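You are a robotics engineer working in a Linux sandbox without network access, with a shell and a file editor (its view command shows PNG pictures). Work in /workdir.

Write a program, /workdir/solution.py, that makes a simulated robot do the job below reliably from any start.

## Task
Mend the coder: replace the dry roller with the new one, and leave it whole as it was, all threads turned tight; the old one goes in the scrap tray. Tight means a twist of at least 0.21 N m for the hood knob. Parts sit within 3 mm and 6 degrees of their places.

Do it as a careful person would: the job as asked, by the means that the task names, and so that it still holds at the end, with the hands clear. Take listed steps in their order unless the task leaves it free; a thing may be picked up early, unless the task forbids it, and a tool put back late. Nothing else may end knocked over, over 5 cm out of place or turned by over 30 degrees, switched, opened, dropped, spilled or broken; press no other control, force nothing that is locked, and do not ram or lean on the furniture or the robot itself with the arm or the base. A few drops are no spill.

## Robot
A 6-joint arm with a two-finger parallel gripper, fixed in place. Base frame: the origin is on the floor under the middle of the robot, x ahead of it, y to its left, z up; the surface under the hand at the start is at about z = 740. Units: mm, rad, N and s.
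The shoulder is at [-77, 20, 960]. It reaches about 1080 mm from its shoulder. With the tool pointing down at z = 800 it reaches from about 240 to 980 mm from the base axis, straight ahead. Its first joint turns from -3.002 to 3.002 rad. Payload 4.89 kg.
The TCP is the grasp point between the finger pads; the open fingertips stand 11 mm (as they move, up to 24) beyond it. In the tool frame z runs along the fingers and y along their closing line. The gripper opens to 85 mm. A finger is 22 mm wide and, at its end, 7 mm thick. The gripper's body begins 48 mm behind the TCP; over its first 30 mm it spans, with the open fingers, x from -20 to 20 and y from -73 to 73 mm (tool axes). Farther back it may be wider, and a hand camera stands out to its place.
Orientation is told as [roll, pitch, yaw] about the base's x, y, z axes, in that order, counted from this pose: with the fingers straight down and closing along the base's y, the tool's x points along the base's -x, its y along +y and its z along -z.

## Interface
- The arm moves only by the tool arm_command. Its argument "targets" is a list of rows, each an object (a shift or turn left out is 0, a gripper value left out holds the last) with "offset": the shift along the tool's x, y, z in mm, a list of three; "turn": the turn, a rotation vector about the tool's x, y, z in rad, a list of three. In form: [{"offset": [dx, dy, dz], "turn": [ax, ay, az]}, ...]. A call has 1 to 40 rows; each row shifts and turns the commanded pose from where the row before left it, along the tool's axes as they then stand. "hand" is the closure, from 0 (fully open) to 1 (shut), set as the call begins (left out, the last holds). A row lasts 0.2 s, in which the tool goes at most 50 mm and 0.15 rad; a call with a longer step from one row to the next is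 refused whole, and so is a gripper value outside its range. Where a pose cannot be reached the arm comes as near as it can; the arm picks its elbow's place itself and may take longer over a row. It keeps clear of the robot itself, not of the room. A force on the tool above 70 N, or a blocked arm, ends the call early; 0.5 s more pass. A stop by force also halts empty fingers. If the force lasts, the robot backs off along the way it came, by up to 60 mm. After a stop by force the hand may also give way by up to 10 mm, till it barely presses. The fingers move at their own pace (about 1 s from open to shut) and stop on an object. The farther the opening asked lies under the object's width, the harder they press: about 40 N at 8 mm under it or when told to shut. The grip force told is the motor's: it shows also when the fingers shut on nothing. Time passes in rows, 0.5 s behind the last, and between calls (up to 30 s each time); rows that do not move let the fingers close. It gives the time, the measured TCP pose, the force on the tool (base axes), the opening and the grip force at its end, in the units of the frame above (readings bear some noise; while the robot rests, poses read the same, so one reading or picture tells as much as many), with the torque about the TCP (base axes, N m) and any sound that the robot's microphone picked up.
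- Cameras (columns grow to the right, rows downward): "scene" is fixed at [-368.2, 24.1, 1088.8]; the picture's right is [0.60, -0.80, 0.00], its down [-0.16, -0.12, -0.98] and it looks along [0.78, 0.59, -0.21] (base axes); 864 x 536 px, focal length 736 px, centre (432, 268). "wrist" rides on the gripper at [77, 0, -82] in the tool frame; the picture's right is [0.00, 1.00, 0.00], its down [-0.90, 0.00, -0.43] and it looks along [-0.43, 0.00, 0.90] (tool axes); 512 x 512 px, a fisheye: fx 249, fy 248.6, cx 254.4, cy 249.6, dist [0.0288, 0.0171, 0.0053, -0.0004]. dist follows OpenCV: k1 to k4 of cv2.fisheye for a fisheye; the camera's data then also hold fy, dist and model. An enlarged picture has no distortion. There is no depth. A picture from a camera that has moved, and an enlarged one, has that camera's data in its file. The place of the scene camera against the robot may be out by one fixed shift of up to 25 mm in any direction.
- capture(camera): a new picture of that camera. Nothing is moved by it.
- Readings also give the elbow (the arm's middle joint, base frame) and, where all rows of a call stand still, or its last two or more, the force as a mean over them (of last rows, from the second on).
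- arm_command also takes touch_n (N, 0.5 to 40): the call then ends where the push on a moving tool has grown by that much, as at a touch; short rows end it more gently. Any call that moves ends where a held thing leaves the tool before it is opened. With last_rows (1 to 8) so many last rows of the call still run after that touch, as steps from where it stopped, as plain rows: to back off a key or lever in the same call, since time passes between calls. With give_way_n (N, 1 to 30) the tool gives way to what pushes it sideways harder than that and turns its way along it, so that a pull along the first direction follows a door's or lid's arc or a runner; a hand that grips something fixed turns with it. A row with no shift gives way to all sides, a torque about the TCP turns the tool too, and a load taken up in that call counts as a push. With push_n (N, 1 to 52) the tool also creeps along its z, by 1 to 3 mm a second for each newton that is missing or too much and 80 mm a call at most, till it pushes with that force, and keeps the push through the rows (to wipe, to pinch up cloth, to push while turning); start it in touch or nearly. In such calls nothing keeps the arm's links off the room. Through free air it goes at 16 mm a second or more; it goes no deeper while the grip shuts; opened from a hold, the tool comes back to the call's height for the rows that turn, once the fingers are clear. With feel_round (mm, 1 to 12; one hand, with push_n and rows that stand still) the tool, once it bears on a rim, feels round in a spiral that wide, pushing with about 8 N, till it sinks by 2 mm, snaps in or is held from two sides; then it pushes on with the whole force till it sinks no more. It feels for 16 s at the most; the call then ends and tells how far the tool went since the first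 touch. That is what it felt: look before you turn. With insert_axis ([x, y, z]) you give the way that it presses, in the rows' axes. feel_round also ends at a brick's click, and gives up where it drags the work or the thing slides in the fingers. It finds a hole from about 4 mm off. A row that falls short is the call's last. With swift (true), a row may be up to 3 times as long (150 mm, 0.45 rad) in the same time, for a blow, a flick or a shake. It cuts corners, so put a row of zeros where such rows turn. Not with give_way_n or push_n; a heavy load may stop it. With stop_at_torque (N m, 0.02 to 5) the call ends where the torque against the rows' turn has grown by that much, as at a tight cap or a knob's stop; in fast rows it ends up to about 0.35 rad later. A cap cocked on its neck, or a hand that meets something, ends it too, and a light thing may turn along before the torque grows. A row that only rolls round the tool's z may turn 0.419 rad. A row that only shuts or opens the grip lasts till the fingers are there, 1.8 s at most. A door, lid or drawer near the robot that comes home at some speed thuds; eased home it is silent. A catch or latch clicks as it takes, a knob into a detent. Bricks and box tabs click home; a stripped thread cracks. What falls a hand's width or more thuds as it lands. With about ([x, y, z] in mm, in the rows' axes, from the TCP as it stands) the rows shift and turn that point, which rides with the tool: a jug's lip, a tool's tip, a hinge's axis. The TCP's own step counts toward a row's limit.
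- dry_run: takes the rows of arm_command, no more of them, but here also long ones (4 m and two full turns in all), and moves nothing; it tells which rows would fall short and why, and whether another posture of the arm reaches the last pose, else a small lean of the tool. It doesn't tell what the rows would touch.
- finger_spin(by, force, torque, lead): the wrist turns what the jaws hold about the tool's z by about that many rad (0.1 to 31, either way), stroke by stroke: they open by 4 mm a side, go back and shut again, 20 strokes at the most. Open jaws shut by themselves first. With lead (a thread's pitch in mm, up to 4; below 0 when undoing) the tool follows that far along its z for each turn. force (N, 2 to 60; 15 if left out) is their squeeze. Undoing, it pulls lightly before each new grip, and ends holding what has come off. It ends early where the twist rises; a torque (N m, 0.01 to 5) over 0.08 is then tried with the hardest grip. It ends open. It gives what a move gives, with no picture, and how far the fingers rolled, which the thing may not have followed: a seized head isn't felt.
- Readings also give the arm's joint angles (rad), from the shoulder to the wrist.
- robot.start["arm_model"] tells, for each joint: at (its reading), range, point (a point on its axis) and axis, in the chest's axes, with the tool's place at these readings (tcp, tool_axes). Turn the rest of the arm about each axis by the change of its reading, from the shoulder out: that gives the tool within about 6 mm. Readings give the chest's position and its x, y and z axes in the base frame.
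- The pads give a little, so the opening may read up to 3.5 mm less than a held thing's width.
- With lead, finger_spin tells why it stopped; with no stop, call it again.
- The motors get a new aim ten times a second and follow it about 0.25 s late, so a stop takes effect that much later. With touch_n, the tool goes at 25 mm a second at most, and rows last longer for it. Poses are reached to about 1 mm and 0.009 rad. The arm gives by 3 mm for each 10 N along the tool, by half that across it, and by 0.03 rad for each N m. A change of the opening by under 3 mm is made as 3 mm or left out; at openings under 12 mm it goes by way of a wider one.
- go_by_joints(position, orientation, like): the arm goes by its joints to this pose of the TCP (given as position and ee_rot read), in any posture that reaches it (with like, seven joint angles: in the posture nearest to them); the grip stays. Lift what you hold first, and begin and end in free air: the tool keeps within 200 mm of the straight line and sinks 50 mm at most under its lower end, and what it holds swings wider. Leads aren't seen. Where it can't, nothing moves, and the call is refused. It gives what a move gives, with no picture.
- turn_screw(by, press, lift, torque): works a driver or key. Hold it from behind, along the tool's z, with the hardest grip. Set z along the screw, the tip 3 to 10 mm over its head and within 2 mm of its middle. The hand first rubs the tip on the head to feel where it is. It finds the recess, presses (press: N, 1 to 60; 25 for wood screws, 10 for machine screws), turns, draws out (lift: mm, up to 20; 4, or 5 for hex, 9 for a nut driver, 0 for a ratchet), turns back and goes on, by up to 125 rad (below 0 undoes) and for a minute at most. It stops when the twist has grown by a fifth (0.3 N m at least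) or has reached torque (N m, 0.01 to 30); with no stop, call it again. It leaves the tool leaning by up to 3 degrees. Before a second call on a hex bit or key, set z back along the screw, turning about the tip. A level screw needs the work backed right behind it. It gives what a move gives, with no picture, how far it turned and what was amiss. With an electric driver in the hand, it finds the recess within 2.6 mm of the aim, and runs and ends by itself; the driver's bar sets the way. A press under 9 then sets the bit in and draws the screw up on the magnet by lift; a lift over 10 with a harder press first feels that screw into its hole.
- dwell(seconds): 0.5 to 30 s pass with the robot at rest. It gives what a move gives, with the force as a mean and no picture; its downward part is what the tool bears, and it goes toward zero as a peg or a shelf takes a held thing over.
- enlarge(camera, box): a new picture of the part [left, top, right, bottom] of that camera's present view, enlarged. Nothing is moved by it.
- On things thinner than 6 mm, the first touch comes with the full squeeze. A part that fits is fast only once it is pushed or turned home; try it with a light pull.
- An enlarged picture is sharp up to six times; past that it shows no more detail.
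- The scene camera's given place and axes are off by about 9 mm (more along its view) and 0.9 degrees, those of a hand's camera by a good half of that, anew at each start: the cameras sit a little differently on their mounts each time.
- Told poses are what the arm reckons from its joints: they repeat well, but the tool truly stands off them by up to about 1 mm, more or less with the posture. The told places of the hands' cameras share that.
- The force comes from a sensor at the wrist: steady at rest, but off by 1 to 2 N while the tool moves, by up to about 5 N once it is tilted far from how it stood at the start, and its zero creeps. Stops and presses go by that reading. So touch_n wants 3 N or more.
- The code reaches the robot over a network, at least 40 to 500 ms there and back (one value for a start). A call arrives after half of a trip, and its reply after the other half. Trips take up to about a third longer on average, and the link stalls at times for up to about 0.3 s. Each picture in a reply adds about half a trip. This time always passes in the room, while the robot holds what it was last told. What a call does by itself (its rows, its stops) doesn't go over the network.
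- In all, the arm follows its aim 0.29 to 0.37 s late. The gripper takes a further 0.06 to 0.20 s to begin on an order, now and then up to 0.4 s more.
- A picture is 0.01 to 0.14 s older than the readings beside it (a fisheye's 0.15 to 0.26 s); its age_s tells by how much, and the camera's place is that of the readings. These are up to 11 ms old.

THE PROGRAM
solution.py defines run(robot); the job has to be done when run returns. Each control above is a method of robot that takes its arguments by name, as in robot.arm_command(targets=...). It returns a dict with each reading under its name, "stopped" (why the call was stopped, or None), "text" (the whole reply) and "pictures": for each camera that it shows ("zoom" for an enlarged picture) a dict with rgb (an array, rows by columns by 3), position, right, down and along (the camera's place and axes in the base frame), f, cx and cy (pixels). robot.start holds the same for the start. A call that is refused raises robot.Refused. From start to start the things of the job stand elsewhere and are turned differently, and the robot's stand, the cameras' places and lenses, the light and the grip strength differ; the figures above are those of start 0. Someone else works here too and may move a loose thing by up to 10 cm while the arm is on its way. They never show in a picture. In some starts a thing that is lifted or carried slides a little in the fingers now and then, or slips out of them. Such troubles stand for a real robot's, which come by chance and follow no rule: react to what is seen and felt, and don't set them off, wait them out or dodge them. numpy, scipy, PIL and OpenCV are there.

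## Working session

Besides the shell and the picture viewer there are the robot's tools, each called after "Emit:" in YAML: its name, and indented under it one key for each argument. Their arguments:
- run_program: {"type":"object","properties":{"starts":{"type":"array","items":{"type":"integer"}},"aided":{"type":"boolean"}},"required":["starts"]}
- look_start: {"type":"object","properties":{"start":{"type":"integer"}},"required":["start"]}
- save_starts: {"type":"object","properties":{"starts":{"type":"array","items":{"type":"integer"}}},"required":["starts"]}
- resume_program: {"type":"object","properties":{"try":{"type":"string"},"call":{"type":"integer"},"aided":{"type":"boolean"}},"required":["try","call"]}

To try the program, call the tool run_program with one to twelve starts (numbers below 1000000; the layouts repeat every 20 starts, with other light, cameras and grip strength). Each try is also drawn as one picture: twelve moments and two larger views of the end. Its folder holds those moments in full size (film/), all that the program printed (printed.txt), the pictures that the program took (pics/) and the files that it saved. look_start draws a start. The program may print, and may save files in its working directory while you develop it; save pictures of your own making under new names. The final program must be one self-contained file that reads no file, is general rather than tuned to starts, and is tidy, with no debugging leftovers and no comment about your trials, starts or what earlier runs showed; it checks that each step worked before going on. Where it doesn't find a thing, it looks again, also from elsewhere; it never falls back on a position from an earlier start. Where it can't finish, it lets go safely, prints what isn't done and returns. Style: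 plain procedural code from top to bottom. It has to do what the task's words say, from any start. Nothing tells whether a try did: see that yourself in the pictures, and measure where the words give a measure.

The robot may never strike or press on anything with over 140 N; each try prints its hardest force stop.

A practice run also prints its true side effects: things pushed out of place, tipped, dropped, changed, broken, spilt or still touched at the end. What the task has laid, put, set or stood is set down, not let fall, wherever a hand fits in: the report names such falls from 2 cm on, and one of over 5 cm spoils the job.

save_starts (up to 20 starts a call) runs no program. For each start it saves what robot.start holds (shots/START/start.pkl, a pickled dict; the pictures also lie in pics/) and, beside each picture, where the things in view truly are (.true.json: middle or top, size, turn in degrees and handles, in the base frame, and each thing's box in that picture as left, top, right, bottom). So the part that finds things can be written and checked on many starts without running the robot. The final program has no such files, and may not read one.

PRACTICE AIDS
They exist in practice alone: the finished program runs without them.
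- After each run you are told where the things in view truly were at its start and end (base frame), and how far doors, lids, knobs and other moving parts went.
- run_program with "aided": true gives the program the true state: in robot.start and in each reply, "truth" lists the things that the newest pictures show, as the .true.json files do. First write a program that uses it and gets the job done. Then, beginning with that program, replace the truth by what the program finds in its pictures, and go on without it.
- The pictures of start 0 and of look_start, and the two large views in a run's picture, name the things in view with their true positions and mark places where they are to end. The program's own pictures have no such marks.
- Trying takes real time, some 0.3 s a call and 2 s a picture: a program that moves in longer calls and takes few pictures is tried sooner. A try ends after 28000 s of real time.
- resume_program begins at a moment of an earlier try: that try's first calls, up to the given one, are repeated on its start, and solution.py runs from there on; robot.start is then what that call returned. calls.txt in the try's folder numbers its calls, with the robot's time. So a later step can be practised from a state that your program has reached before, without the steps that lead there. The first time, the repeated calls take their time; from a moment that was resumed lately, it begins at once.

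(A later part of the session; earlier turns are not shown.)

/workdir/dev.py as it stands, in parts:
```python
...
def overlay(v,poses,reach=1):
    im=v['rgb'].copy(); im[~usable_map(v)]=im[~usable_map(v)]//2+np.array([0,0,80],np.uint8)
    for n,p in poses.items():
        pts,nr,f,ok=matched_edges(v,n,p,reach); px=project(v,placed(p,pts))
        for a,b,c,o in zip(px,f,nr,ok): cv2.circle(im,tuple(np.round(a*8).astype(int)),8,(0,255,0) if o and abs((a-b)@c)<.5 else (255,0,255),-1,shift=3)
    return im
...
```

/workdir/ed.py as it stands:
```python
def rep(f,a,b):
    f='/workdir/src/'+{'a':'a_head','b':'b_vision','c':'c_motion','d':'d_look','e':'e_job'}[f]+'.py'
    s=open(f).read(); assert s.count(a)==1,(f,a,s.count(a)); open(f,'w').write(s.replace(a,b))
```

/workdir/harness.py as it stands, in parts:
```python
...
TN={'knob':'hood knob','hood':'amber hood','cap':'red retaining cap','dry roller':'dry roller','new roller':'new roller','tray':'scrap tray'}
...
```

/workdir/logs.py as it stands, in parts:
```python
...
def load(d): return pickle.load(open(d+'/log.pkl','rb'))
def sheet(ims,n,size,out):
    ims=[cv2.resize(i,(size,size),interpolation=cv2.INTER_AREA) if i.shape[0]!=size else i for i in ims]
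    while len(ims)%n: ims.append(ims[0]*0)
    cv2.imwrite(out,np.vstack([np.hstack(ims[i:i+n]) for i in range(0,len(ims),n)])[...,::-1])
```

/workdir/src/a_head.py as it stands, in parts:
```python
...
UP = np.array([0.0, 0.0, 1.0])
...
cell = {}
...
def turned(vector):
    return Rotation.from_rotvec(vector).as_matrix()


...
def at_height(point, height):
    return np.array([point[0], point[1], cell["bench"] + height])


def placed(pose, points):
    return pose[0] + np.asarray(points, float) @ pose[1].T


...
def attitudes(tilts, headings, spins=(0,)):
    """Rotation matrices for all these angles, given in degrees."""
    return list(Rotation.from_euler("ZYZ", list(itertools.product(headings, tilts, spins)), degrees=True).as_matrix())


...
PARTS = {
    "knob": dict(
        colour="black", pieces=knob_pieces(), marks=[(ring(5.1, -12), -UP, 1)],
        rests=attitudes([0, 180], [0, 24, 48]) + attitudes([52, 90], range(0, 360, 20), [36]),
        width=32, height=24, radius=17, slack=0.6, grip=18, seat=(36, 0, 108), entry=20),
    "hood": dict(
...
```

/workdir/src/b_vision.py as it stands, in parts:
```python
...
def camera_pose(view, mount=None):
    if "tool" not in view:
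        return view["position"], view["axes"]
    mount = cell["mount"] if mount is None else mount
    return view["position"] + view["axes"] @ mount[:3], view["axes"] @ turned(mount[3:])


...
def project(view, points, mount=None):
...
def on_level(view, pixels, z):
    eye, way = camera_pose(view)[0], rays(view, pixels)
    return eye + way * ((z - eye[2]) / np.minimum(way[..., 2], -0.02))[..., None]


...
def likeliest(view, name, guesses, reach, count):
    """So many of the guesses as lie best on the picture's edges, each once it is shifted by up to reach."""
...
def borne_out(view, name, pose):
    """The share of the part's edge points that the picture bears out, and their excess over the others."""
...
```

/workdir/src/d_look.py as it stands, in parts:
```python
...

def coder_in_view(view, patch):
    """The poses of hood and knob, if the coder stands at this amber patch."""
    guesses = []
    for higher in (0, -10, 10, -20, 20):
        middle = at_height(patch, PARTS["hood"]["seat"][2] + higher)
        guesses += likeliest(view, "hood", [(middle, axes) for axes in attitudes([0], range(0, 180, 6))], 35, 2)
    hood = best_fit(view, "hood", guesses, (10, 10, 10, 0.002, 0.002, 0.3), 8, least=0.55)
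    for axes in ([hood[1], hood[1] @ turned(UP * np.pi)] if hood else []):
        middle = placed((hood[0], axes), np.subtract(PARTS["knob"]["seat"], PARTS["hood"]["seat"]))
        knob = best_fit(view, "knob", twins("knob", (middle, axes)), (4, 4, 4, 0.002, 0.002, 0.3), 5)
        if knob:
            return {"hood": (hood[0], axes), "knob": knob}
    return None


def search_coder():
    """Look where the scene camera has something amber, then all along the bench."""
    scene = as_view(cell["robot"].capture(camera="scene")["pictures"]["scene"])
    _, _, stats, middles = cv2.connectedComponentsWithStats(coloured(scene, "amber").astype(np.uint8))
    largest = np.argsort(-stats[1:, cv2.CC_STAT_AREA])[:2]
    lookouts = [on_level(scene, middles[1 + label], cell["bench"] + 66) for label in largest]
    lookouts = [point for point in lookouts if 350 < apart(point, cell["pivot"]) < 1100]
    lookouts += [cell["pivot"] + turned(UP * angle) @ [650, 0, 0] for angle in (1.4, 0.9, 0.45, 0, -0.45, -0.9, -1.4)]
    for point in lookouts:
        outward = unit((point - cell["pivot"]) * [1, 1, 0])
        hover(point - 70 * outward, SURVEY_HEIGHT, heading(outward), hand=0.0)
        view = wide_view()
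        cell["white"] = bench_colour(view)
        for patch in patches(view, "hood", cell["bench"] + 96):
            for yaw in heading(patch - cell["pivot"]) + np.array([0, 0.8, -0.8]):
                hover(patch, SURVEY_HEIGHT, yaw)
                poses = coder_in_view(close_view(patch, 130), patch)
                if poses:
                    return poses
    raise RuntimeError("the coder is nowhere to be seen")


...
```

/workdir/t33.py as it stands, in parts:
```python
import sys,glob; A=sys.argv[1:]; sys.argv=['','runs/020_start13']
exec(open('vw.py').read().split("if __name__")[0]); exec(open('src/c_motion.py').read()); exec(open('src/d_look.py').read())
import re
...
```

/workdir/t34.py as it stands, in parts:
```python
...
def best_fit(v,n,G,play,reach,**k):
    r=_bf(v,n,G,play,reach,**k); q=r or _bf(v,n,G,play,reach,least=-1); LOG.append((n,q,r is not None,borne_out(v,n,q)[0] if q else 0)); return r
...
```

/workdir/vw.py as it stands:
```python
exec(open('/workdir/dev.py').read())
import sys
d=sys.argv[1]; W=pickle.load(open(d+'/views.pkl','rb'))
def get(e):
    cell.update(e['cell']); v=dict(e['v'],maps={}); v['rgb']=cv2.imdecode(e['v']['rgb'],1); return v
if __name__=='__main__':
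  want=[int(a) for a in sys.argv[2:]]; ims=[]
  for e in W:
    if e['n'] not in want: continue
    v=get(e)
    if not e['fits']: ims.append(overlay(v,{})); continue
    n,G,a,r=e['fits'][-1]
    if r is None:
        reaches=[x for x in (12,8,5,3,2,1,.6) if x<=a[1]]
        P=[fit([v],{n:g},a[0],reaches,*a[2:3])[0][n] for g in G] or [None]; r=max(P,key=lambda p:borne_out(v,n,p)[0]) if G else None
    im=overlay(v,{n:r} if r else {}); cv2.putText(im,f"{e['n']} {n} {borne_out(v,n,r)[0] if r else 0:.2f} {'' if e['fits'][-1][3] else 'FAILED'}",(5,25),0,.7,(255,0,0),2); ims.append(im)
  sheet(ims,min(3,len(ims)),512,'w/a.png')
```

View /workdir/w/a.png

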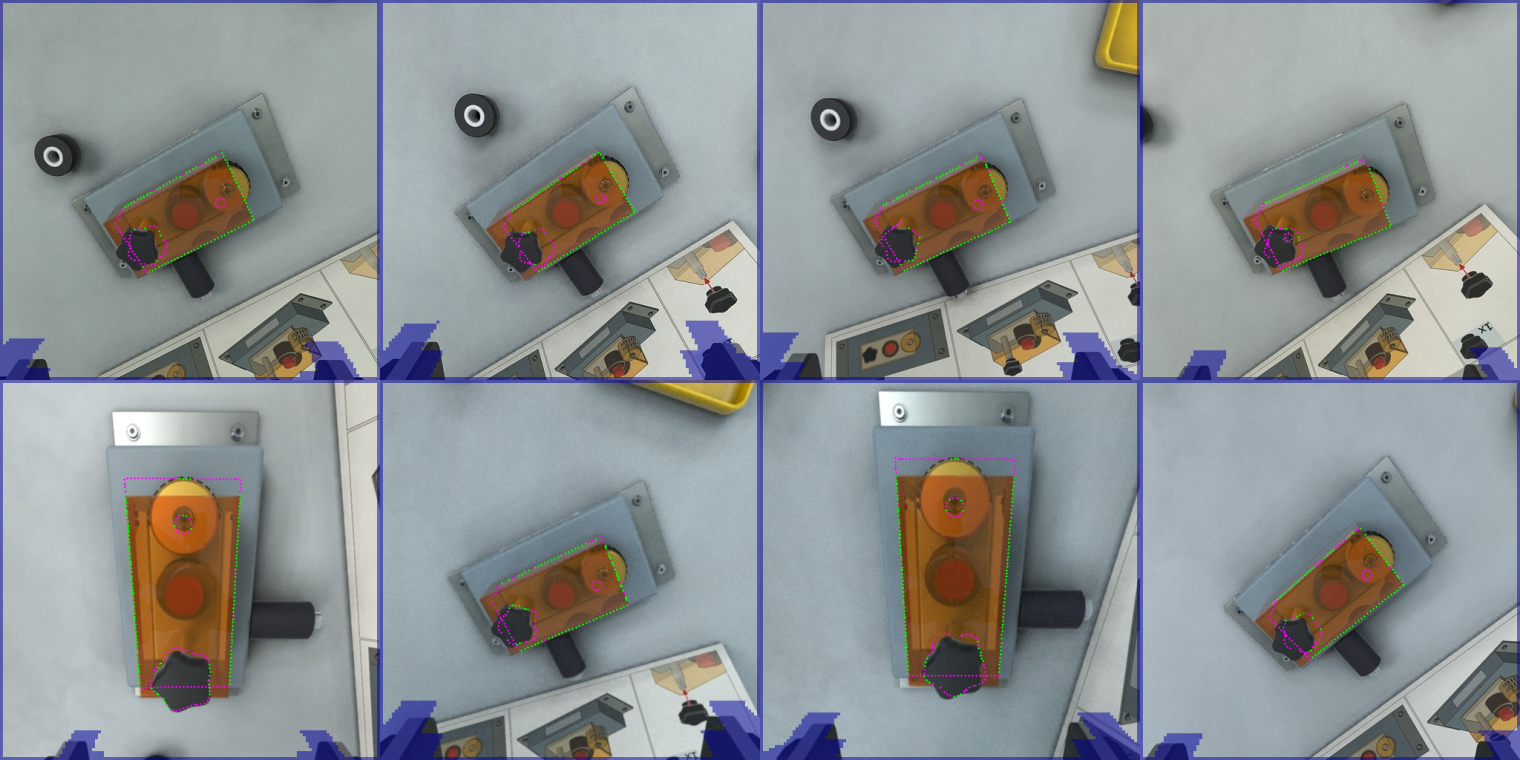

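```bash
cd /workdir && cat > e18.py <<'EOF'
from ed import rep
s=open('src/d_look.py').read()
a=s.index('def coder_in_view('); b=s.index('def search_coder(')
rep('d',s[a:b],'''def coder_in_view(view, patch):
    """The poses of hood and knob, if the coder stands at this amber patch. The hood gives the turn, the knob the place."""
    play, up_to_knob = (10, 10, 10, 0.002, 0.002, 0.3), np.subtract(PARTS["knob"]["seat"], PARTS["hood"]["seat"])
    guesses = [(at_height(patch, PARTS["hood"]["seat"][2]), axes) for axes in attitudes([0], range(0, 360, 10))]
    hood = best_fit(view, "hood", likeliest(view, "hood", guesses, 35, 6), play, 8, least=0.5)
    for axes in ([hood[1], hood[1] @ turned(UP * np.pi)] if hood else []):
        pixel = project(view, placed((hood[0], axes), up_to_knob))
        guesses = [(on_level(view, pixel, cell["bench"] + PARTS["knob"]["seat"][2] + higher), spun)
                   for higher in (-12, 0, 12) for spun in attitudes([0], range(0, 72, 12))]
        knob = best_fit(view, "knob", likeliest(view, "knob", guesses, 14, 4), play, 3, least=0.75)
        if knob:
            return {"hood": (knob[0] - axes @ up_to_knob, axes), "knob": knob}
    return None


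''')
EOF
python e18.py; time python t33.py
```

```text
Counter({'ok': 201, 'off': 67, 'none': 20})
[('022_start20', 13, [1.0, -8.0, 5.0], 'off'), ('022_start25', 13, [1.0, 1.0, 1.0], 'off'), ('022_start25', 13, [2.0, -1.0, -1.0], 'off'), ('022_start28', 7, [-4.0, 0.0, -2.0], 'off'), ('022_start28', 7, [1.0, -2.0, 7.0], 'off'), ('022_start28', 13, [-3.0, -3.0, 2.0], 'off'), ('022_start28', 13, [0.0, -7.0, -6.0], 'off'), ('022_start29', 13, [-7.0, -2.0, -3.0], 'off'), ('022_start29', 13, [-2.0, -2.0, -15.0], 'off'), ('022_start30', 13, [-4.0, -2.0, -8.0], 'off'), ('022_start30', 13, [-4.0, -1.0, 1.0], 'off'), ('022_start31', 13, [-3.0, 0.0, 7.0], 'off'), ('022_start32', 7, [3.0, 3.0, -0.0], 'off'), ('024_start37', 7, [3.0, -2.0, -9.0], 'off')]
real	0m52.371s
user	1m42.134s
sys	0m1.569s
```

```bash
cd /workdir && cat > t35.py <<'EOF'
exec(open('t33.py').read().split('def one')[0])
_bf=best_fit; LOG=[]
def best_fit(v,n,G,play,reach,**k):
    r=_bf(v,n,G,play,reach,**k); q=r or _bf(v,n,G,play,reach,least=-1); LOG.append((n,q,r is not None,borne_out(v,n,q)[0] if q else 0)); return r
ims=[];Z=[]
for d in sorted(glob.glob('runs/02[278]_*')):
    rng=np.random.default_rng(int(d.split('start')[1]))
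    W=pickle.load(open(d+'/views.pkl','rb'))
    M=[e['cell']['mount'] for e in W if e['cell'].get('coder')][0]
    E=[e for e in W if not e['cell'].get('coder') and e['fits'] and e['fits'][0][0]=='hood']
    for i,e in enumerate(E[:1]+E[-2:]):
        t=[t for t in e['truth'] if t['name']==TN['hood']][0]; c=np.array(t['centre'])
        v=get(e); cell.pop('coder',None); cell['mount']=np.zeros(6); cell['bench']=740.
        v['position'],v['axes']=camera_pose(v,M); LOG.clear()
        r=coder_in_view(v,c+np.append(rng.normal(0,8,2),30))
        if r: Z.append([i,r['knob'][0][2]-848,LOG[-1][3],LOG[0][1][0][2]-806,LOG[0][3]])
        if r is None or abs(r['knob'][0][2]-848)>6:
            print(d,e['n'],[(n,ok,round(float(s),2),round(q[0][2]) if q else 0) for n,q,ok,s in LOG]); P={'hood':LOG[0][1]}
            if len(LOG)>1: P['knob']=max(LOG[1:],key=lambda x:x[3])[1]
            ims.append(overlay(v,{k:p for k,p in P.items() if p}))
Z=np.array(Z)
for i in range(3): print(i,np.percentile(Z[Z[:,0]==i][:,1:],[0,10,50,90,100],axis=0).T)
sheet(ims[::max(1,len(ims)//6)][:6],3,500,'w/a.png')
EOF
python t35.py
```

```text
runs/022_start24 7 [('hood', True, 0.7, 805), ('knob', False, 0.0, 848), ('knob', True, 0.92, 841)]
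runs/022_start25 7 [('hood', True, 0.73, 807), ('knob', False, 0.0, 847), ('knob', True, 0.86, 837)]
runs/022_start29 7 [('hood', True, 0.78, 806), ('knob', True, 0.86, 840)]
runs/022_start32 7 [('hood', True, 0.65, 806), ('knob', True, 0.85, 841)]
runs/027_start52 7 [('hood', False, 0.0, 807)]
runs/027_start57 9 [('hood', True, 0.88, 804), ('knob', False, 0.0, 0), ('knob', False, 0.0, 854)]
runs/027_start58 7 [('hood', True, 0.72, 806), ('knob', True, 0.86, 841)]
runs/027_start60 7 [('hood', True, 0.86, 806), ('knob', False, 0.0, 0), ('knob', False, 0.0, 860)]
runs/027_start61 7 [('hood', True, 0.71, 806), ('knob', True, 0.89, 838)]
runs/028_start65 7 [('hood', True, 0.9, 806), ('knob', False, 0.0, 0), ('knob', False, 0.0, 857)]
runs/028_start67 7 [('hood', True, 0.63, 807), ('knob', False, 0.0, 0), ('knob', False, 0.0, 0)]
runs/028_start68 7 [('hood', True, 0.9, 806), ('knob', False, 0.0, 0), ('knob', False, 0.0, 857)]
0 [[-11.08  -7.15  -4.46  -2.87   0.85]
 [  0.81   0.82   0.85   0.93   1.  ]
 [ -1.52  -0.7    0.     0.51   0.84]
 [  0.65   0.67   0.74   0.82   0.9 ]]
1 [[-0.83 -0.28  0.25  0.65  1.52]
 [ 1.    1.    1.    1.    1.  ]
 [-0.71 -0.52 -0.07  0.45  0.96]
 [ 0.81  0.85  0.93  0.94  0.95]]
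2 [[-4.67 -3.04 -1.67 -0.68 -0.13]
 [ 0.83  0.86  0.91  0.98  1.  ]
 [-0.67 -0.45 -0.21  0.25  0.84]
 [ 0.62  0.83  0.85  0.87  0.87]]
```

```bash
cd /workdir; ls; wc -l src/*; cat build.sh; cat src/a_head.py
```

```text
build.sh
dev.py
drop.py
drops.py
e1.py
e10.py
e11.py
e12.py
e13.py
e14.py
e15.py
e16.py
e17.py
e18.py
e2.py
e3.py
e4.py
e5.py
e6.py
e7.py
e8.py
e9.py
ed.py
exp.py
exp2.py
exp3.py
harness.py
lg.sh
lib0.py
logs.py
mont.py
old
pics
pk3.py
runs
shots
show.py
solution.py
src
start0
t1.py
t10.py
t11.py
t12.py
t13.py
t14.py
t15.py
t16.py
t17.py
t18.py
t19.py
t2.py
t20.py
t21.py
t22.py
t23.py
t24.py
t25.py
t26.py
t27.py
t28.py
t29.py
t3.py
t30.py
t31.py
t32.py
t33.py
t34.py
t35.py
t4.py
t5.py
t6.py
t7.py
t8.py
t9.py
vw.py
w
  221 src/a_head.py
  305 src/b_vision.py
  147 src/c_motion.py
  230 src/d_look.py
  330 src/e_job.py
 1233 total
#!/bin/bash
# build.sh [extra files]: solution.py from the source parts
cd /workdir; cat src/a_head.py src/b_vision.py src/c_motion.py src/d_look.py src/e_job.py "$@" > solution.py; python -c "import ast;ast.parse(open('solution.py').read())"; wc -l solution.py
"""Replace the dry ink roller of the carton coder.

Knob, hood and cap come off and wait on the bench, the dry roller goes into the
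scrap tray, the new roller goes on, and the coder is closed and screwed tight.
Every part is found by fitting its shape to pictures of the wrist camera: before
it is gripped, while it is held and after it has been put in place. A step that
goes wrong raises RuntimeError and is begun again with a fresh look.

Units are mm, rad and N. A pose is a pair (middle, rotation matrix). The hand is
aimed by its angles: the yaw, the lean about the fingers' closing line and the
roll of that line out of the level. The coder's frame has its origin on the bench
under the hood's middle, x toward the knob and y toward the leaflet behind it.
"""
import itertools

import cv2
import numpy as np
from scipy.spatial.transform import Rotation

UP = np.array([0.0, 0.0, 1.0])
FINGERS_DOWN = np.diag([-1.0, 1.0, -1.0])
STILL = {"offset": [0, 0, 0]}

TRAVEL_HEIGHT = 185     # of the TCP over the bench
SURVEY_HEIGHT = 310     # the fingers clear the leaflet
CODER_HEIGHT = 115      # of the bare stud, with some air
NEAREST = 350           # to the robot's middle that the hand hovers
GOOD_FIT = 0.65         # share of a part's outline that a picture has to bear out
LEAN_RANGE = (-0.55, 1.0)
THREAD_PITCH = 1.25
THREAD_LENGTH = 7       # from where the knob rests on the stud to where it is tight
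TIGHT = 0.35            # N m at the wrist, well over the 0.21 asked for
ATTEMPTS = 10

cell = {}


# ---------------------------------------------------------------- geometry

def turned(vector):
    return Rotation.from_rotvec(vector).as_matrix()


def unit(vector):
    return vector / np.maximum(np.linalg.norm(vector, axis=-1, keepdims=True), 1e-9)


def wrapped(angle):
    return (angle + np.pi) % (2 * np.pi) - np.pi


def heading(vector):
    return np.arctan2(vector[1], vector[0])


def apart(a, b):
    """The distance between two points as seen from above."""
    return np.hypot(a[0] - b[0], a[1] - b[1])


def at_height(point, height):
    return np.array([point[0], point[1], cell["bench"] + height])


def placed(pose, points):
    return pose[0] + np.asarray(points, float) @ pose[1].T


def local(pose, points):
    return (np.asarray(points, float) - pose[0]) @ pose[1]


def swung(axes, line, which=2):
    """The axes turned the shortest way till their z, or another of them, runs along this line."""
    axis = axes[:, which]
    way = unit(line) * np.sign(line @ axis)
    return turned(unit(np.cross(axis, way)) * np.arccos(min(1, way @ axis))) @ axes


def tool_axes(yaw, lean, roll=0):
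    return Rotation.from_euler("ZXY", [yaw, roll, lean]).as_matrix() @ FINGERS_DOWN


def tool_pose(reading):
    return np.array(reading["position"], float), Rotation.from_euler("xyz", reading["ee_rot"]).as_matrix() @ FINGERS_DOWN


def finger_reach(opening):
    """How far the fingertips stand beyond the TCP."""
    return np.sqrt(57 ** 2 - (opening / 2 - 6) ** 2) - 33


# ---------------------------------------------------------------- the parts

def ring(radius, z, count=40):
    a = np.linspace(0, 2 * np.pi, count, endpoint=False)
    return np.column_stack([radius * np.cos(a), radius * np.sin(a), np.full(count, z)])


def lathe(*profile):
    return np.vstack([ring(radius, z) for radius, z in profile])


def block(xs, ys, zs):
    return np.array(list(itertools.product(xs, ys, zs)), float)


def knob_pieces():
    """The neck, and the five-lobed head as convex wedges."""
    edges = np.radians([-24, -16, -8, 0, 8, 16, 24, 32, 40, 48])
    pieces = [lathe((9, -12), (9, -2.3))]
    for lobe in np.arange(5) * 2 * np.pi / 5:
        for wedge in (edges[:7], edges[6:8], edges[7:9], edges[8:]):
            rim = [[(r - inset) * np.cos(a + lobe), (r - inset) * np.sin(a + lobe), z]
                   for a, r in zip(wedge, 15.5 + 1.6 * np.cos(5 * wedge))
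                   for inset, z in ((1.2, -2.3), (0, -1.1), (0, 10.8), (1.2, 12))]
            pieces.append(np.array(rim + [[0, 0, -2.3], [0, 0, 12]]))
    return pieces


def hood_pieces():
    """The top, the two sides and the one end wall."""
    xs, ys, zs = np.linspace(-56, 56, 9), np.linspace(-28, 28, 5), (-30, 0, 30)
    return [block(xs, ys, (30,)), block(xs, (-28, -25), zs), block(xs, (25, 28), zs), block((53, 56), ys, zs)]


def attitudes(tilts, headings, spins=(0,)):
    """Rotation matrices for all these angles, given in degrees."""
    return list(Rotation.from_euler("ZYZ", list(itertools.product(headings, tilts, spins)), degrees=True).as_matrix())


# pieces: convex solids about the part's middle.
# marks: flat spots as (outline, the way it faces, 1 if deeper in the part's colour or -1 if not of it).
# rests: the ways it can lie on the level. leans: further ways, against other things.
# slack: how far an edge may lie off in a picture.
# grip: how far beyond the TCP its middle is held.
# seat: its middle's place in the coder's frame.
# entry: how far over the seat it is clear of spindle and stud.
ROLLER = dict(
    pieces=[lathe((17, -15), (18, -14), (18, 14), (17, 15))],
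    marks=[(ring(9.1, 16), UP, -1), (ring(9.1, -16), -UP, -1)],
    rests=attitudes([0], [0]) + attitudes([90], range(0, 180, 20)),
    width=36, height=32, radius=18, slack=0.6, grip=17, seat=(-6, 0, 58), entry=49)
PARTS = {
    "knob": dict(
        colour="black", pieces=knob_pieces(), marks=[(ring(5.1, -12), -UP, 1)],
        rests=attitudes([0, 180], [0, 24, 48]) + attitudes([52, 90], range(0, 360, 20), [36]),
        width=32, height=24, radius=17, slack=0.6, grip=18, seat=(36, 0, 108), entry=20),
    "hood": dict(
        colour="amber", pieces=hood_pieces(),
        marks=[(ring(4.2, 30) + [36, 0, 0], UP, -1), (ring(4.2, 27) + [36, 0, 0], -UP, -1)],
        rests=attitudes([0, 180], range(0, 360, 10)) + attitudes([90], range(0, 360, 10), [0, 90, 180, 270]),
        leans=list(Rotation.random(2500, 0).as_matrix()),
        width=56, height=60, radius=63, slack=0.9, grip=12, seat=(0, 0, 66), entry=80),
    "cap": dict(
        colour="red", pieces=[lathe((10.6, -7), (11, -6.6), (11, 5.8), (9.9, 7))],
        marks=[(ring(3.1, -6.4), -UP, -1)],
        rests=attitudes([0, 180], [0]) + attitudes([90], range(0, 360, 20)),
        width=22, height=14, radius=11, slack=0.6, grip=19, seat=(-6, 0, 82), entry=16),
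    "dry roller": dict(ROLLER, colour="grey"),
    "new roller": dict(ROLLER, colour="black"),
    "tray": dict(
        colour="yellow", marks=[], rests=attitudes([0], range(0, 180, 10)),
        pieces=[np.vstack([ring(radius, z, 16) + corner for radius, z in ((9.5, 15), (6, -12.5), (1, -15))
                           for corner in block((-55.5, 55.5), (-40.5, 40.5), (0,))])],
        width=100, height=30, radius=80, slack=2.2),
}


# What stands on the bench in the coder's frame, as (x range, y range, top).
BASE = (-88, 82), (-50, 50), 36
MOTOR = (10, 42), (50, 105), 34
WHEEL_AND_SPINDLE = (-72, 12), (-22, 22), 89
STUD = (31, 41), (-5, 5), 108
SEATED_HOOD = (-56, 56), (-28, 28), 96
# The same about the tray's middle.
TRAY_WALLS = [((-65, -59), (-50, 50), 15), ((59, 65), (-50, 50), 15), ((-65, 65), (-50, -44), 15), ((-65, 65), (44, 50), 15)]


def corners_of(name, pose):
    return placed(pose, np.vstack(PARTS[name]["pieces"] + [mark for mark, _, _ in PARTS[name]["marks"]]))


def underside(name, pose):
    return corners_of(name, pose)[:, 2].min()


def breadth(name, pose, way):
    return np.ptp(corners_of(name, pose) @ way)


def tilt(pose):
    return np.arccos(np.clip(pose[1][2, 2], -1, 1))


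def seat_pose(name):
    return placed(cell["coder"], PARTS[name]["seat"]), cell["coder"][1]


def on_seat(name, pose):
    if name == "tray":
        return False
    return apart(pose[0], seat_pose(name)[0]) < 4 and pose[0][2] < seat_pose(name)[0][2] + 12 and tilt(pose) < 0.2


def in_tray(point, tray):
    return (np.abs(local(tray, point)) < [55, 40, 22]).all()


def gap(points, frame, blocks):
    """How near the points come to these blocks, below zero if one lies inside."""
    x, y, z = local(frame, points).T
    return min(np.max([left - x, x - right, front - y, y - back, z - top], axis=0).min()
               for (left, right), (front, back), top in blocks)


def sunk(name, pose):
    """How deep a part with this pose would lie in the bench or in the coder."""
    points = np.vstack([corners_of(name, pose), pose[0]])
    in_coder = -gap(points, cell["coder"], [BASE, MOTOR]) if "coder" in cell else 0
    return max(0, cell["bench"] - points[:, 2].min(), in_coder)
```

```bash
cd /workdir; cat src/b_vision.py; cat src/c_motion.py
```

```text
# ---------------------------------------------------------------- pictures

def as_view(picture, reading=None):
    """A picture with its camera; a wrist picture also notes how the hand stood."""
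    view = dict(picture, axes=np.column_stack([picture["right"], picture["down"], picture["along"]]), maps={})
    if reading is not None:
        view["tool"] = tool_pose(reading)
        view["opening"] = reading["gripper_width"]
    return view


def camera_pose(view, mount=None):
    if "tool" not in view:
        return view["position"], view["axes"]
    mount = cell["mount"] if mount is None else mount
    return view["position"] + view["axes"] @ mount[:3], view["axes"] @ turned(mount[3:])


def fisheye_radius(view, angle):
    return angle * np.polyval([*view["dist"][::-1], 1], angle ** 2)


def project(view, points, mount=None):
    q = local(camera_pose(view, mount), points)
    if view.get("model") == "fisheye":
        spread = np.maximum(np.hypot(q[..., 0], q[..., 1]), 1e-9)
        scale = fisheye_radius(view, np.arctan2(spread, q[..., 2])) / spread
    else:
        scale = 1 / np.maximum(q[..., 2], 5)
    focal, centre = [view["f"], view.get("fy", view["f"])], [view["cx"] - 0.5, view["cy"] - 0.5]
    return q[..., :2] * scale[..., None] * focal + centre


def rays(view, pixels):
    q = (np.asarray(pixels, float) - [view["cx"] - 0.5, view["cy"] - 0.5]) / [view["f"], view.get("fy", view["f"])]
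    depth = np.ones(q.shape[:-1])
    if view.get("model") == "fisheye":
        radius = np.maximum(np.linalg.norm(q, axis=-1), 1e-9)
        angles = np.linspace(0, 1.5, 300)
        depth = radius / np.tan(np.interp(radius, fisheye_radius(view, angles), angles))
    return unit(np.concatenate([q, depth[..., None]], axis=-1)) @ camera_pose(view)[1].T


def on_level(view, pixels, z):
    eye, way = camera_pose(view)[0], rays(view, pixels)
    return eye + way * ((z - eye[2]) / np.minimum(way[..., 2], -0.02))[..., None]


def sampled(image, pixels):
    pixels = pixels.astype(np.float32)
    return cv2.remap(image, pixels[..., 0], pixels[..., 1], cv2.INTER_LINEAR, borderMode=cv2.BORDER_REPLICATE)


def disc(radius):
    return cv2.getStructuringElement(cv2.MORPH_ELLIPSE, (2 * int(radius) + 1,) * 2)


def usable(view, pixels):
    """Which pixels lie in the picture and show something other than the hand."""
    height, width = view["rgb"].shape[:2]
    good = (pixels > 3).all(axis=-1) & (pixels < [width - 4, height - 4]).all(axis=-1)
    if "tool" not in view:
        return good
    way = rays(view, pixels)
    if view.get("model") == "fisheye":
        good &= way @ view["axes"][:, 2] > 0.47
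    eye, way = local(view["tool"], camera_pose(view)[0]), way @ view["tool"][1]
    half, tip = view["opening"] / 2, finger_reach(view["opening"])
    for x in (20, 12, 0, -12):
        hit = eye + way * ((x - eye[0]) / np.minimum(way[..., 0], -1e-3))[..., None]
        side, back = np.abs(hit[..., 1]), tip - hit[..., 2]
        inner = np.interp(back, [0, 36, tip + 44, tip + 51, tip + 52], [half - 1, half - 1, 12, 9, 0])
        outer = half + 10 + np.maximum(back - 15, 0)
        good &= ~((back > (36 if x == 20 else -2)) & (side >= inner) & (side < outer))
    return good


def usable_map(view):
    if "usable" not in view["maps"]:
        height, width = view["rgb"].shape[:2]
        coarse = usable(view, np.stack(np.meshgrid(np.arange(1.5, width, 4), np.arange(1.5, height, 4)), axis=-1))
        view["maps"]["usable"] = np.kron(coarse, np.ones((4, 4), bool))[:height, :width]
    return view["maps"]["usable"]


def bench_colour(view):
    some = view["rgb"][::4, ::4][usable_map(view)[::4, ::4]].astype(np.float32)
    pale = some[some.min(axis=1) >= np.minimum(0.7 * some.max(axis=1), np.percentile(some.min(axis=1), 95))]
    return np.maximum(np.median(pale[pale[:, 1] >= 0.75 * np.percentile(pale[:, 1], 90)], axis=0), 1)


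def balanced(view):
    """The red, green and blue of the picture, each scaled so that the bench is about 1."""
    if "balanced" not in view["maps"]:
        white = cell["white"] if "tool" in view else bench_colour(view)
        view["maps"]["balanced"] = np.moveaxis(cv2.GaussianBlur(view["rgb"] / white, (0, 0), 1.0), -1, 0)
    return view["maps"]["balanced"]


def shade(view, colour):
    """A picture that steps up at the edge of a thing of that colour."""
    if colour not in view["maps"]:
        red, green, blue = balanced(view)
        view["maps"][colour] = {
            "black": lambda: -np.max([red, green, blue], axis=0),
            "grey": lambda: -2.5 * np.minimum(np.abs((red - blue) / (red + 0.05) - 0.14), 0.2),
            "red": lambda: red - green,
            "amber": lambda: 1.6 * red - 1.4 * green - 0.2 * blue,
            "yellow": lambda: (red + green) / 2 - blue}[colour]()
    return view["maps"][colour]


def coloured(view, colour):
    """The pixels that have that colour."""
    if ("is", colour) not in view["maps"]:
        red, green, blue = balanced(view)
        warm, yellow = (red - green) / (red + 0.05), (green - blue) / (red + 0.05)
        view["maps"]["is", colour] = usable_map(view) & {
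            "black": (red < 0.45) & (np.abs(red - blue) < 0.12),
            "grey": (green > 0.3) & (warm + yellow > 0.06) & (warm + yellow < 0.3),
            "red": (warm > 0.4) & (yellow < 0.13),
            "amber": (warm > 0.13) & (yellow > 0.2 * warm) & (yellow < 1.7 * warm),
            "yellow": (warm < 0.35) & (yellow > 0.27) & (yellow > 1.3 * warm)}[colour]
    return view["maps"]["is", colour]


def bare_bench(view):
    """The pixels of the largest light patch that is crossed by no edge."""
    if "bare" not in view["maps"]:
        light = np.log([cv2.GaussianBlur(channel, (0, 0), 1.0) + 0.05 for channel in balanced(view)])
        slope = np.hypot(*np.gradient(light, axis=(1, 2))).max(axis=0)
        plain = (slope < 0.014) & usable_map(view) & (balanced(view).min(axis=0) > 0.45)
        plain = cv2.morphologyEx(plain.astype(np.uint8), cv2.MORPH_OPEN, disc(2))
        _, labels, stats, _ = cv2.connectedComponentsWithStats(plain, connectivity=4)
        view["maps"]["bare"] = labels == 1 + np.argmax(np.append(stats[1:, cv2.CC_STAT_AREA], 0))
    return view["maps"]["bare"]


def from_above(view, mask, z):
    """A grid of points 2 mm apart on that level, and the mask as it falls on them."""
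    steps = np.arange(-500.0, 501, 2)
    x, y = np.meshgrid(view["position"][0] + steps, view["position"][1] + steps, indexing="ij")
    grid = np.stack([x, y, np.full_like(x, z)], axis=-1)
    return grid, sampled(mask.astype(np.uint8), project(view, grid))


def patches(view, name, z):
    """Points on that level where the picture has a patch of about the part's colour and size."""
    part = PARTS[name]
    grid, mask = from_above(view, coloured(view, part["colour"]), z)
    mask = cv2.morphologyEx(mask, cv2.MORPH_CLOSE, disc(part["width"] / 12))
    for outline in cv2.findContours(mask, cv2.RETR_LIST, cv2.CHAIN_APPROX_SIMPLE)[0]:
        if cv2.contourArea(outline) < part["radius"] ** 2 / 2:
            cv2.fillPoly(mask, [outline], 1)
    depth, found = 2 * cv2.distanceTransform(mask, cv2.DIST_L2, 5), []
    for least in np.array([0.25, 0.4]) * min(part["width"], part["height"] + 12):
        count, labels = cv2.connectedComponents((depth > least).astype(np.uint8))
        for core in (grid[labels == label] for label in range(1, count)):
            middle = core.mean(axis=0)
            if np.ptp(core, axis=0).max() < 3.2 * part["radius"] and all(apart(middle, other) > 5 for other in found):
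                found.append(middle)
    return found


# ---------------------------------------------------------------- fitting shapes to pictures

def drawn(view, name, pose):
    """The pixels that the part would colour, and the outlines of its pieces and marks."""
    part = PARTS[name]
    eye = local(pose, camera_pose(view)[0])
    shapes, senses = zip(*[(piece, 0) for piece in part["pieces"]],
                         *[(mark, sense) for mark, facing, sense in part["marks"] if unit(eye - mark.mean(axis=0)) @ facing > 0.25])
    pixels = np.clip(project(view, placed(pose, np.vstack(shapes))), -4000, 4000)
    image, outlines = np.zeros(view["rgb"].shape[:2], np.uint8), []
    for shape, sense, corners in zip(shapes, senses, np.split(pixels, np.cumsum([len(shape) for shape in shapes]))):
        order = cv2.convexHull(corners.astype(np.float32), returnPoints=False)[:, 0]
        outlines.append((shape[order], corners[order], sense))
        cv2.fillConvexPoly(image, np.round(corners[order] * 8).astype(np.int32), 0 if sense < 0 else 255, shift=3)
    return image, outlines


def edge_points(view, name, pose):
    """Points of the part that should lie on an edge, with the picture's direction out of its colour."""
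    image, outlines = drawn(view, name, pose)
    points, normals, on_mark = [], [], []
    for corners, pixels, sense in outlines:
        steps = np.roll(pixels, -1, axis=0) - pixels
        ends = np.concatenate([[0], np.cumsum(np.linalg.norm(steps, axis=1))])
        along = np.arange(2, ends[-1], max(5, ends[-1] / 200))
        side = np.searchsorted(ends, along, side="right") - 1
        share = ((along - ends[side]) / (ends[side + 1] - ends[side]))[:, None]
        points.append(corners[side] * (1 - share) + np.roll(corners, -1, axis=0)[side] * share)
        normals.append(unit(steps[side]) @ [[0, -1], [1, 0]] * (sense or 1))
        on_mark.append(np.full(len(side), sense != 0))
    points, normals, on_mark = np.vstack(points), np.vstack(normals), np.concatenate(on_mark)
    if len(points) == 0:
        return points, normals
    pixels = project(view, placed(pose, points))
    outside = on_mark | (sampled(image, (pixels + 2.2 * normals)[None])[0] == 0)
    keep = np.flatnonzero(outside & usable(view, pixels) & usable(view, pixels + 4 * normals))
    keep = keep[np.unique(pixels[keep] // 4, axis=0, return_index=True)[1]]
    return points[keep], normals[keep]


def likeliest(view, name, guesses, reach, count):
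    """So many of the guesses as lie best on the picture's edges, each once it is shifted by up to reach."""
    coarse = 0.5 + PARTS[name]["radius"] / 18
    step = max(1, coarse * view["f"] / np.linalg.norm(guesses[0][0] - view["position"]))
    slope = np.dstack(np.gradient(cv2.GaussianBlur(shade(view, PARTS[name]["colour"]), (0, 0), 0.7 * step))[::-1]) * step
    slope = (slope / np.maximum(np.linalg.norm(slope, axis=-1, keepdims=True), 0.08)).astype(np.float32)
    offsets = step * np.arange(-int(reach / coarse), int(reach / coarse) + 1)
    shifts, rated = np.array(list(itertools.product(offsets, offsets))), []
    for pose in guesses:
        points, normals = edge_points(view, name, pose)
        if len(points) >= 12:
            pixels = project(view, placed(pose, points))
            scores = -np.einsum("spk,pk->s", sampled(slope, pixels + shifts[:, None]), normals) / (len(points) + 15)
            middle = on_level(view, project(view, pose[0]) + shifts[scores.argmax()], pose[0][2])
            rated.append((scores.max(), (middle, pose[1])))
    return [pose for _, pose in sorted(rated, key=lambda pair: -pair[0])[:count]]


def matched_edges(view, name, pose, reach):
    """The part's edge points, their normals in mm per pixel, and where and whether the picture has that edge."""
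    points, normals = edge_points(view, name, pose)
    if len(points) == 0:
        return points, normals, normals, np.zeros(0, bool)
    pixels = project(view, placed(pose, points))
    per_mm = view["f"] / np.linalg.norm(placed(pose, points) - view["position"], axis=1, keepdims=True)
    span = int(np.clip(reach * per_mm.mean(), 2, 60)) + 2
    offsets = np.arange(-span, span + 1)
    profile = sampled(shade(view, PARTS[name]["colour"]), pixels[:, None] + offsets[:, None] * normals[:, None])
    drop = profile[:, :-2] - profile[:, 2:]
    peak = (drop[:, 1:-1] >= drop[:, :-2]) & (drop[:, 1:-1] > drop[:, 2:])
    merit = drop[:, 1:-1] * peak * np.exp(-(offsets[2:-2] / span) ** 2)
    best, rows = merit.argmax(axis=1) + 1, np.arange(len(points))
    before, at, after = drop[rows, best - 1], drop[rows, best], drop[rows, best + 1]
    nudge = np.clip(0.5 * (after - before) / np.maximum(2 * at - before - after, 1e-6), -0.5, 0.5)
    return points, normals / per_mm, pixels + (offsets[best + 1] + nudge)[:, None] * normals, merit.max(axis=1) > 0.025


def fit(views, poses, play, reaches, axes=np.eye(3), mount_play=(1e-4,) * 6):
    """Move the named parts, and if allowed the camera on its mount, till the edges match.

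    play is how far a part is expected to be off, along and about the given axes; reaches is
    how far edges are looked for, round by round. Gives the poses and the mount.
    """
    names = list(poses)
    spread = np.concatenate([play] * len(names) + [mount_play])
    x = np.zeros(len(spread))

    def pose_at(x, name):
        step = x[6 * names.index(name):][:6]
        return poses[name][0] + axes @ step[:3], turned(axes @ step[3:]) @ poses[name][1]

    def misses(x, edges):
        return np.concatenate([
            np.sum((project(view, placed(pose_at(x, name), points), cell["mount"] + x[-6:]) - found) * normals, axis=1)
            for view, name, (points, normals, found, _) in edges])

    for reach in reaches:
        edges = []
        for view, name in itertools.product(views, names):
            remounted = dict(view, position=view["position"] + view["axes"] @ x[-6:-3], axes=view["axes"] @ turned(x[-3:]))
            edges.append((view, name, matched_edges(remounted, name, pose_at(x, name), reach)))
        trust = np.concatenate([seen * 40 / max(len(seen), 40) for _, _, (*_, seen) in edges])
        miss = misses(x, edges)
        slopes = np.column_stack([(misses(x + step, edges) - miss) * 1e3 if step.max() > 1e-6 else 0 * miss
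                                  for step in np.diag(spread) * 1e-3])
        change = np.zeros(len(x))
        for scale in np.array([1, 0.6, 0.35, 0.25, 0.25]) * reach:
            weight = trust / (1 + ((miss + slopes @ change) / scale) ** 2) ** 2 / max(0.3, scale) ** 2
            change = -np.linalg.solve(slopes.T @ (slopes * weight[:, None]) + np.eye(len(x)),
                                      slopes.T @ (weight * miss) + x / spread)
        x = x + change * spread
    return {name: pose_at(x, name) for name in names}, cell["mount"] + x[-6:]


def borne_out(view, name, pose):
    """The share of the part's edge points that the picture bears out, and their excess over the others."""
    points, normals, found, seen = matched_edges(view, name, pose, PARTS[name]["slack"] + 0.9)
    inside = (drawn(view, name, pose)[0] > 0) & usable_map(view)
    if len(points) < 12 or np.sum(coloured(view, PARTS[name]["colour"]) & inside) < 0.3 * inside.sum():
        return 0.0, -np.inf
    miss = np.abs(np.sum((project(view, placed(pose, points)) - found) * normals, axis=1))
    pixel_size = np.linalg.norm(normals, axis=1, keepdims=True)
    hits = seen & (miss < np.maximum(PARTS[name]["slack"], pixel_size[:, 0]))
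    if name == "hood":      # it is clear, so that its inner edges show as well
        beyond = found + unit(normals) * (2 + 1.5 / pixel_size)
        hits &= sampled(coloured(view, "amber").astype(np.uint8), beyond[None])[0] == 0
    return hits.mean(), hits.sum() - 2 * (~hits).sum()


def best_fit(view, name, guesses, play, reach, axes=np.eye(3), least=GOOD_FIT):
    """The pose that fits the picture best, starting from each of the guesses, or None. A near tie goes to the first."""
    reaches = [r for r in (12, 8, 5, 3, 2, 1, 0.6) if r <= reach]
    poses = [fit([view], {name: guess}, play, reaches, axes)[0][name] for guess in guesses]
    good = []
    for pose in poses:
        share, excess = borne_out(view, name, pose)
        if share > least and sunk(name, pose) < 12:
            good.append((excess + 8 * (pose is poses[0]) - 10 * max(sunk(name, pose), 2), pose))
    return max(good, key=lambda pair: pair[0])[1] if good else None


# ---------------------------------------------------------------- moving

def hand_pose():
    return tool_pose(cell["reading"])


def hand_angles():
    """The yaw, the lean and the roll that the hand is aimed at."""
    return Rotation.from_matrix(cell["aim"][1] @ FINGERS_DOWN).as_euler("ZXY")[[0, 2, 1]]


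def held_pose():
    hand = hand_pose()
    return placed(hand, cell["hold"][0]), hand[1] @ cell["hold"][1]


def crosswise(axes):
    """Whether a part with these axes in the tool's frame lies with top and bottom toward the fingers."""
    return abs(axes[1, 2]) > 0.7


def hold(name, pose):
    """Note how a part sits in the fingers, which set it square to their closing line."""
    hand = hand_pose()
    axes = hand[1].T @ pose[1]
    if name == "hood" or crosswise(axes):
        axes = swung(axes, np.eye(3)[1], 2 if crosswise(axes) else 1)
    else:
        axes = swung(axes, axes[:, 2] * [1, 0, 1])
    cell["held"], cell["hold"] = name, (local(hand, pose[0]), axes)


def command(call, **arguments):
    """Give the robot an order, and make sure that what was held is still held."""
    reply = cell["reading"] = getattr(cell["robot"], call)(**arguments)
    name = cell["held"]
    if name:
        cell["seen"][name] = held_pose()
        if "left the tool" in reply["text"] or reply["gripper_width"] < cell["span"] - 5:
            cell["held"], cell["aim"] = None, hand_pose()
            raise RuntimeError(f"the {name} slipped out of the fingers")
    return reply


def wrist_angle(position, yaw):
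    """About what the last joint would read with the hand there, if it could turn without end."""
    sweep = wrapped(heading(position - cell["pivot"]) - heading(cell["aim"][0] - cell["pivot"]))
    return cell["reading"]["joint angles"][6] + sweep - (yaw - hand_angles()[0])


def strain(position, yaw):
    """A cost that rises as the last joint nears an end of its range."""
    return 10 * max(0, abs(wrapped(wrist_angle(position, yaw))) - 2.6)


def rows_to(position, angles, longest=45, widest=0.14):
    """Rows along a straight line, turning the way that keeps the last joint within its range."""
    (start, axes), start_angles = cell["aim"], hand_angles()
    turn, wrist = np.append(angles, 0)[:3] - start_angles, wrist_angle(position, angles[0])
    turn[0] += wrist - wrapped(wrist)
    count = 1 + int(max(np.linalg.norm(position - start) / longest, np.linalg.norm(turn) / widest))
    rows = []
    for share in np.arange(1, count + 1) / count:
        following = tool_axes(*(start_angles + share * turn))
        rows.append({"offset": ((position - start) @ axes / count).tolist(),
                     "turn": Rotation.from_matrix(axes.T @ following).as_rotvec().tolist()})
        axes = following
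    return rows


def in_reach(path, angles):
    """Whether the hand can get to each of these points in turn."""
    onward = np.diff(path, axis=0) @ tool_axes(*angles)
    rows = rows_to(path[0], angles, 300, 0.8) + [{"offset": step.tolist()} for step in onward]
    return "would fall short" not in cell["robot"].dry_run(targets=rows)


def move(position, angles=None, longest=45, **options):
    """Go in a straight line. Tells whether a touch that was asked for ended the move."""
    angles = hand_angles() if angles is None else angles
    start, axes = cell["aim"][0], tool_axes(*angles)
    rows = rows_to(position, angles, min(longest, 25) if cell["held"] else longest) + [STILL] * 2
    for first in range(0, len(rows), 40):
        reply = command("arm_command", targets=rows[first:first + 40], **options)
        if reply["stopped"]:
            break
    here, way = hand_pose(), unit(position - start)
    twist = Rotation.from_matrix(here[1] @ axes.T).as_rotvec()
    if "touch_n" in options and "as much as was asked" in (reply["stopped"] or ""):
        cell["aim"] = start + way * ((here[0] - start) @ way), axes if np.linalg.norm(twist) < 0.03 else here[1]
        return True
    miss = np.linalg.norm(here[0] - position) - 0.02 * np.linalg.norm(position - start)
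    if reply["stopped"] or miss > 8 or np.linalg.norm(twist) > 0.06:
        cell["aim"] = here
        raise RuntimeError(f"the arm stopped short ({reply['stopped']})")
    cell["aim"] = position + 0.5 * (here[0] - position), turned(0.4 * twist) @ axes
    return False


def closure(opening):
    return float(np.clip(1 - opening / 85, 0, 1))


def set_fingers(opening):
    return command("arm_command", targets=[STILL], hand=closure(opening))["gripper_width"]


def approach(position, angles, **options):
    """Go to a place in the air, or as near to it as the arm reaches."""
    outward, distance = unit((position - cell["pivot"]) * [1, 1, 0]), apart(position, cell["pivot"])
    for nearer in (0, 30, 60, 100, 150, 220, 300, -100):
        goal = position - min(nearer, distance - NEAREST) * outward
        if in_reach([goal], angles):
            return move(goal, angles, **options)
    raise RuntimeError("the arm does not reach that far")


def aloft(point, height=TRAVEL_HEIGHT):
    """The place over a point where the hand can travel: what it holds clears the coder at any lean."""
    hang = np.linalg.norm(corners_of(cell["held"], cell["hold"]), axis=1).max() if cell["held"] else 0
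    return at_height(point, max(height, CODER_HEIGHT + hang))


def rise():
    if cell["aim"][0][2] < aloft(cell["aim"][0])[2] - 5:
        approach(aloft(cell["aim"][0]), hand_angles())


def hover(point, height=TRAVEL_HEIGHT, yaw=None, **options):
    """Go over a point with the fingers down. With each new attempt the camera looks from another side."""
    rise()
    if yaw is None:
        yaw = cell["facing"] + (0, 0.9, -0.9, 1.8, -1.8)[cell["attempt"] % 5]
    approach(aloft(point, height), (yaw, 0), **options)


def felt_top(name, pose, force=4):
    """The height of a part's top, by a touch of the shut fingers from above."""
    top = pose[0] + UP * (PARTS[name]["height"] / 2 + finger_reach(0))
    move(aloft(top), hand=1.0)
    if not move(top - 15 * UP, longest=10, touch_n=force):
        raise RuntimeError(f"the fingers do not find the top of the {name}")
    height = hand_pose()[0][2] - finger_reach(0)
    rise()
    return height
```

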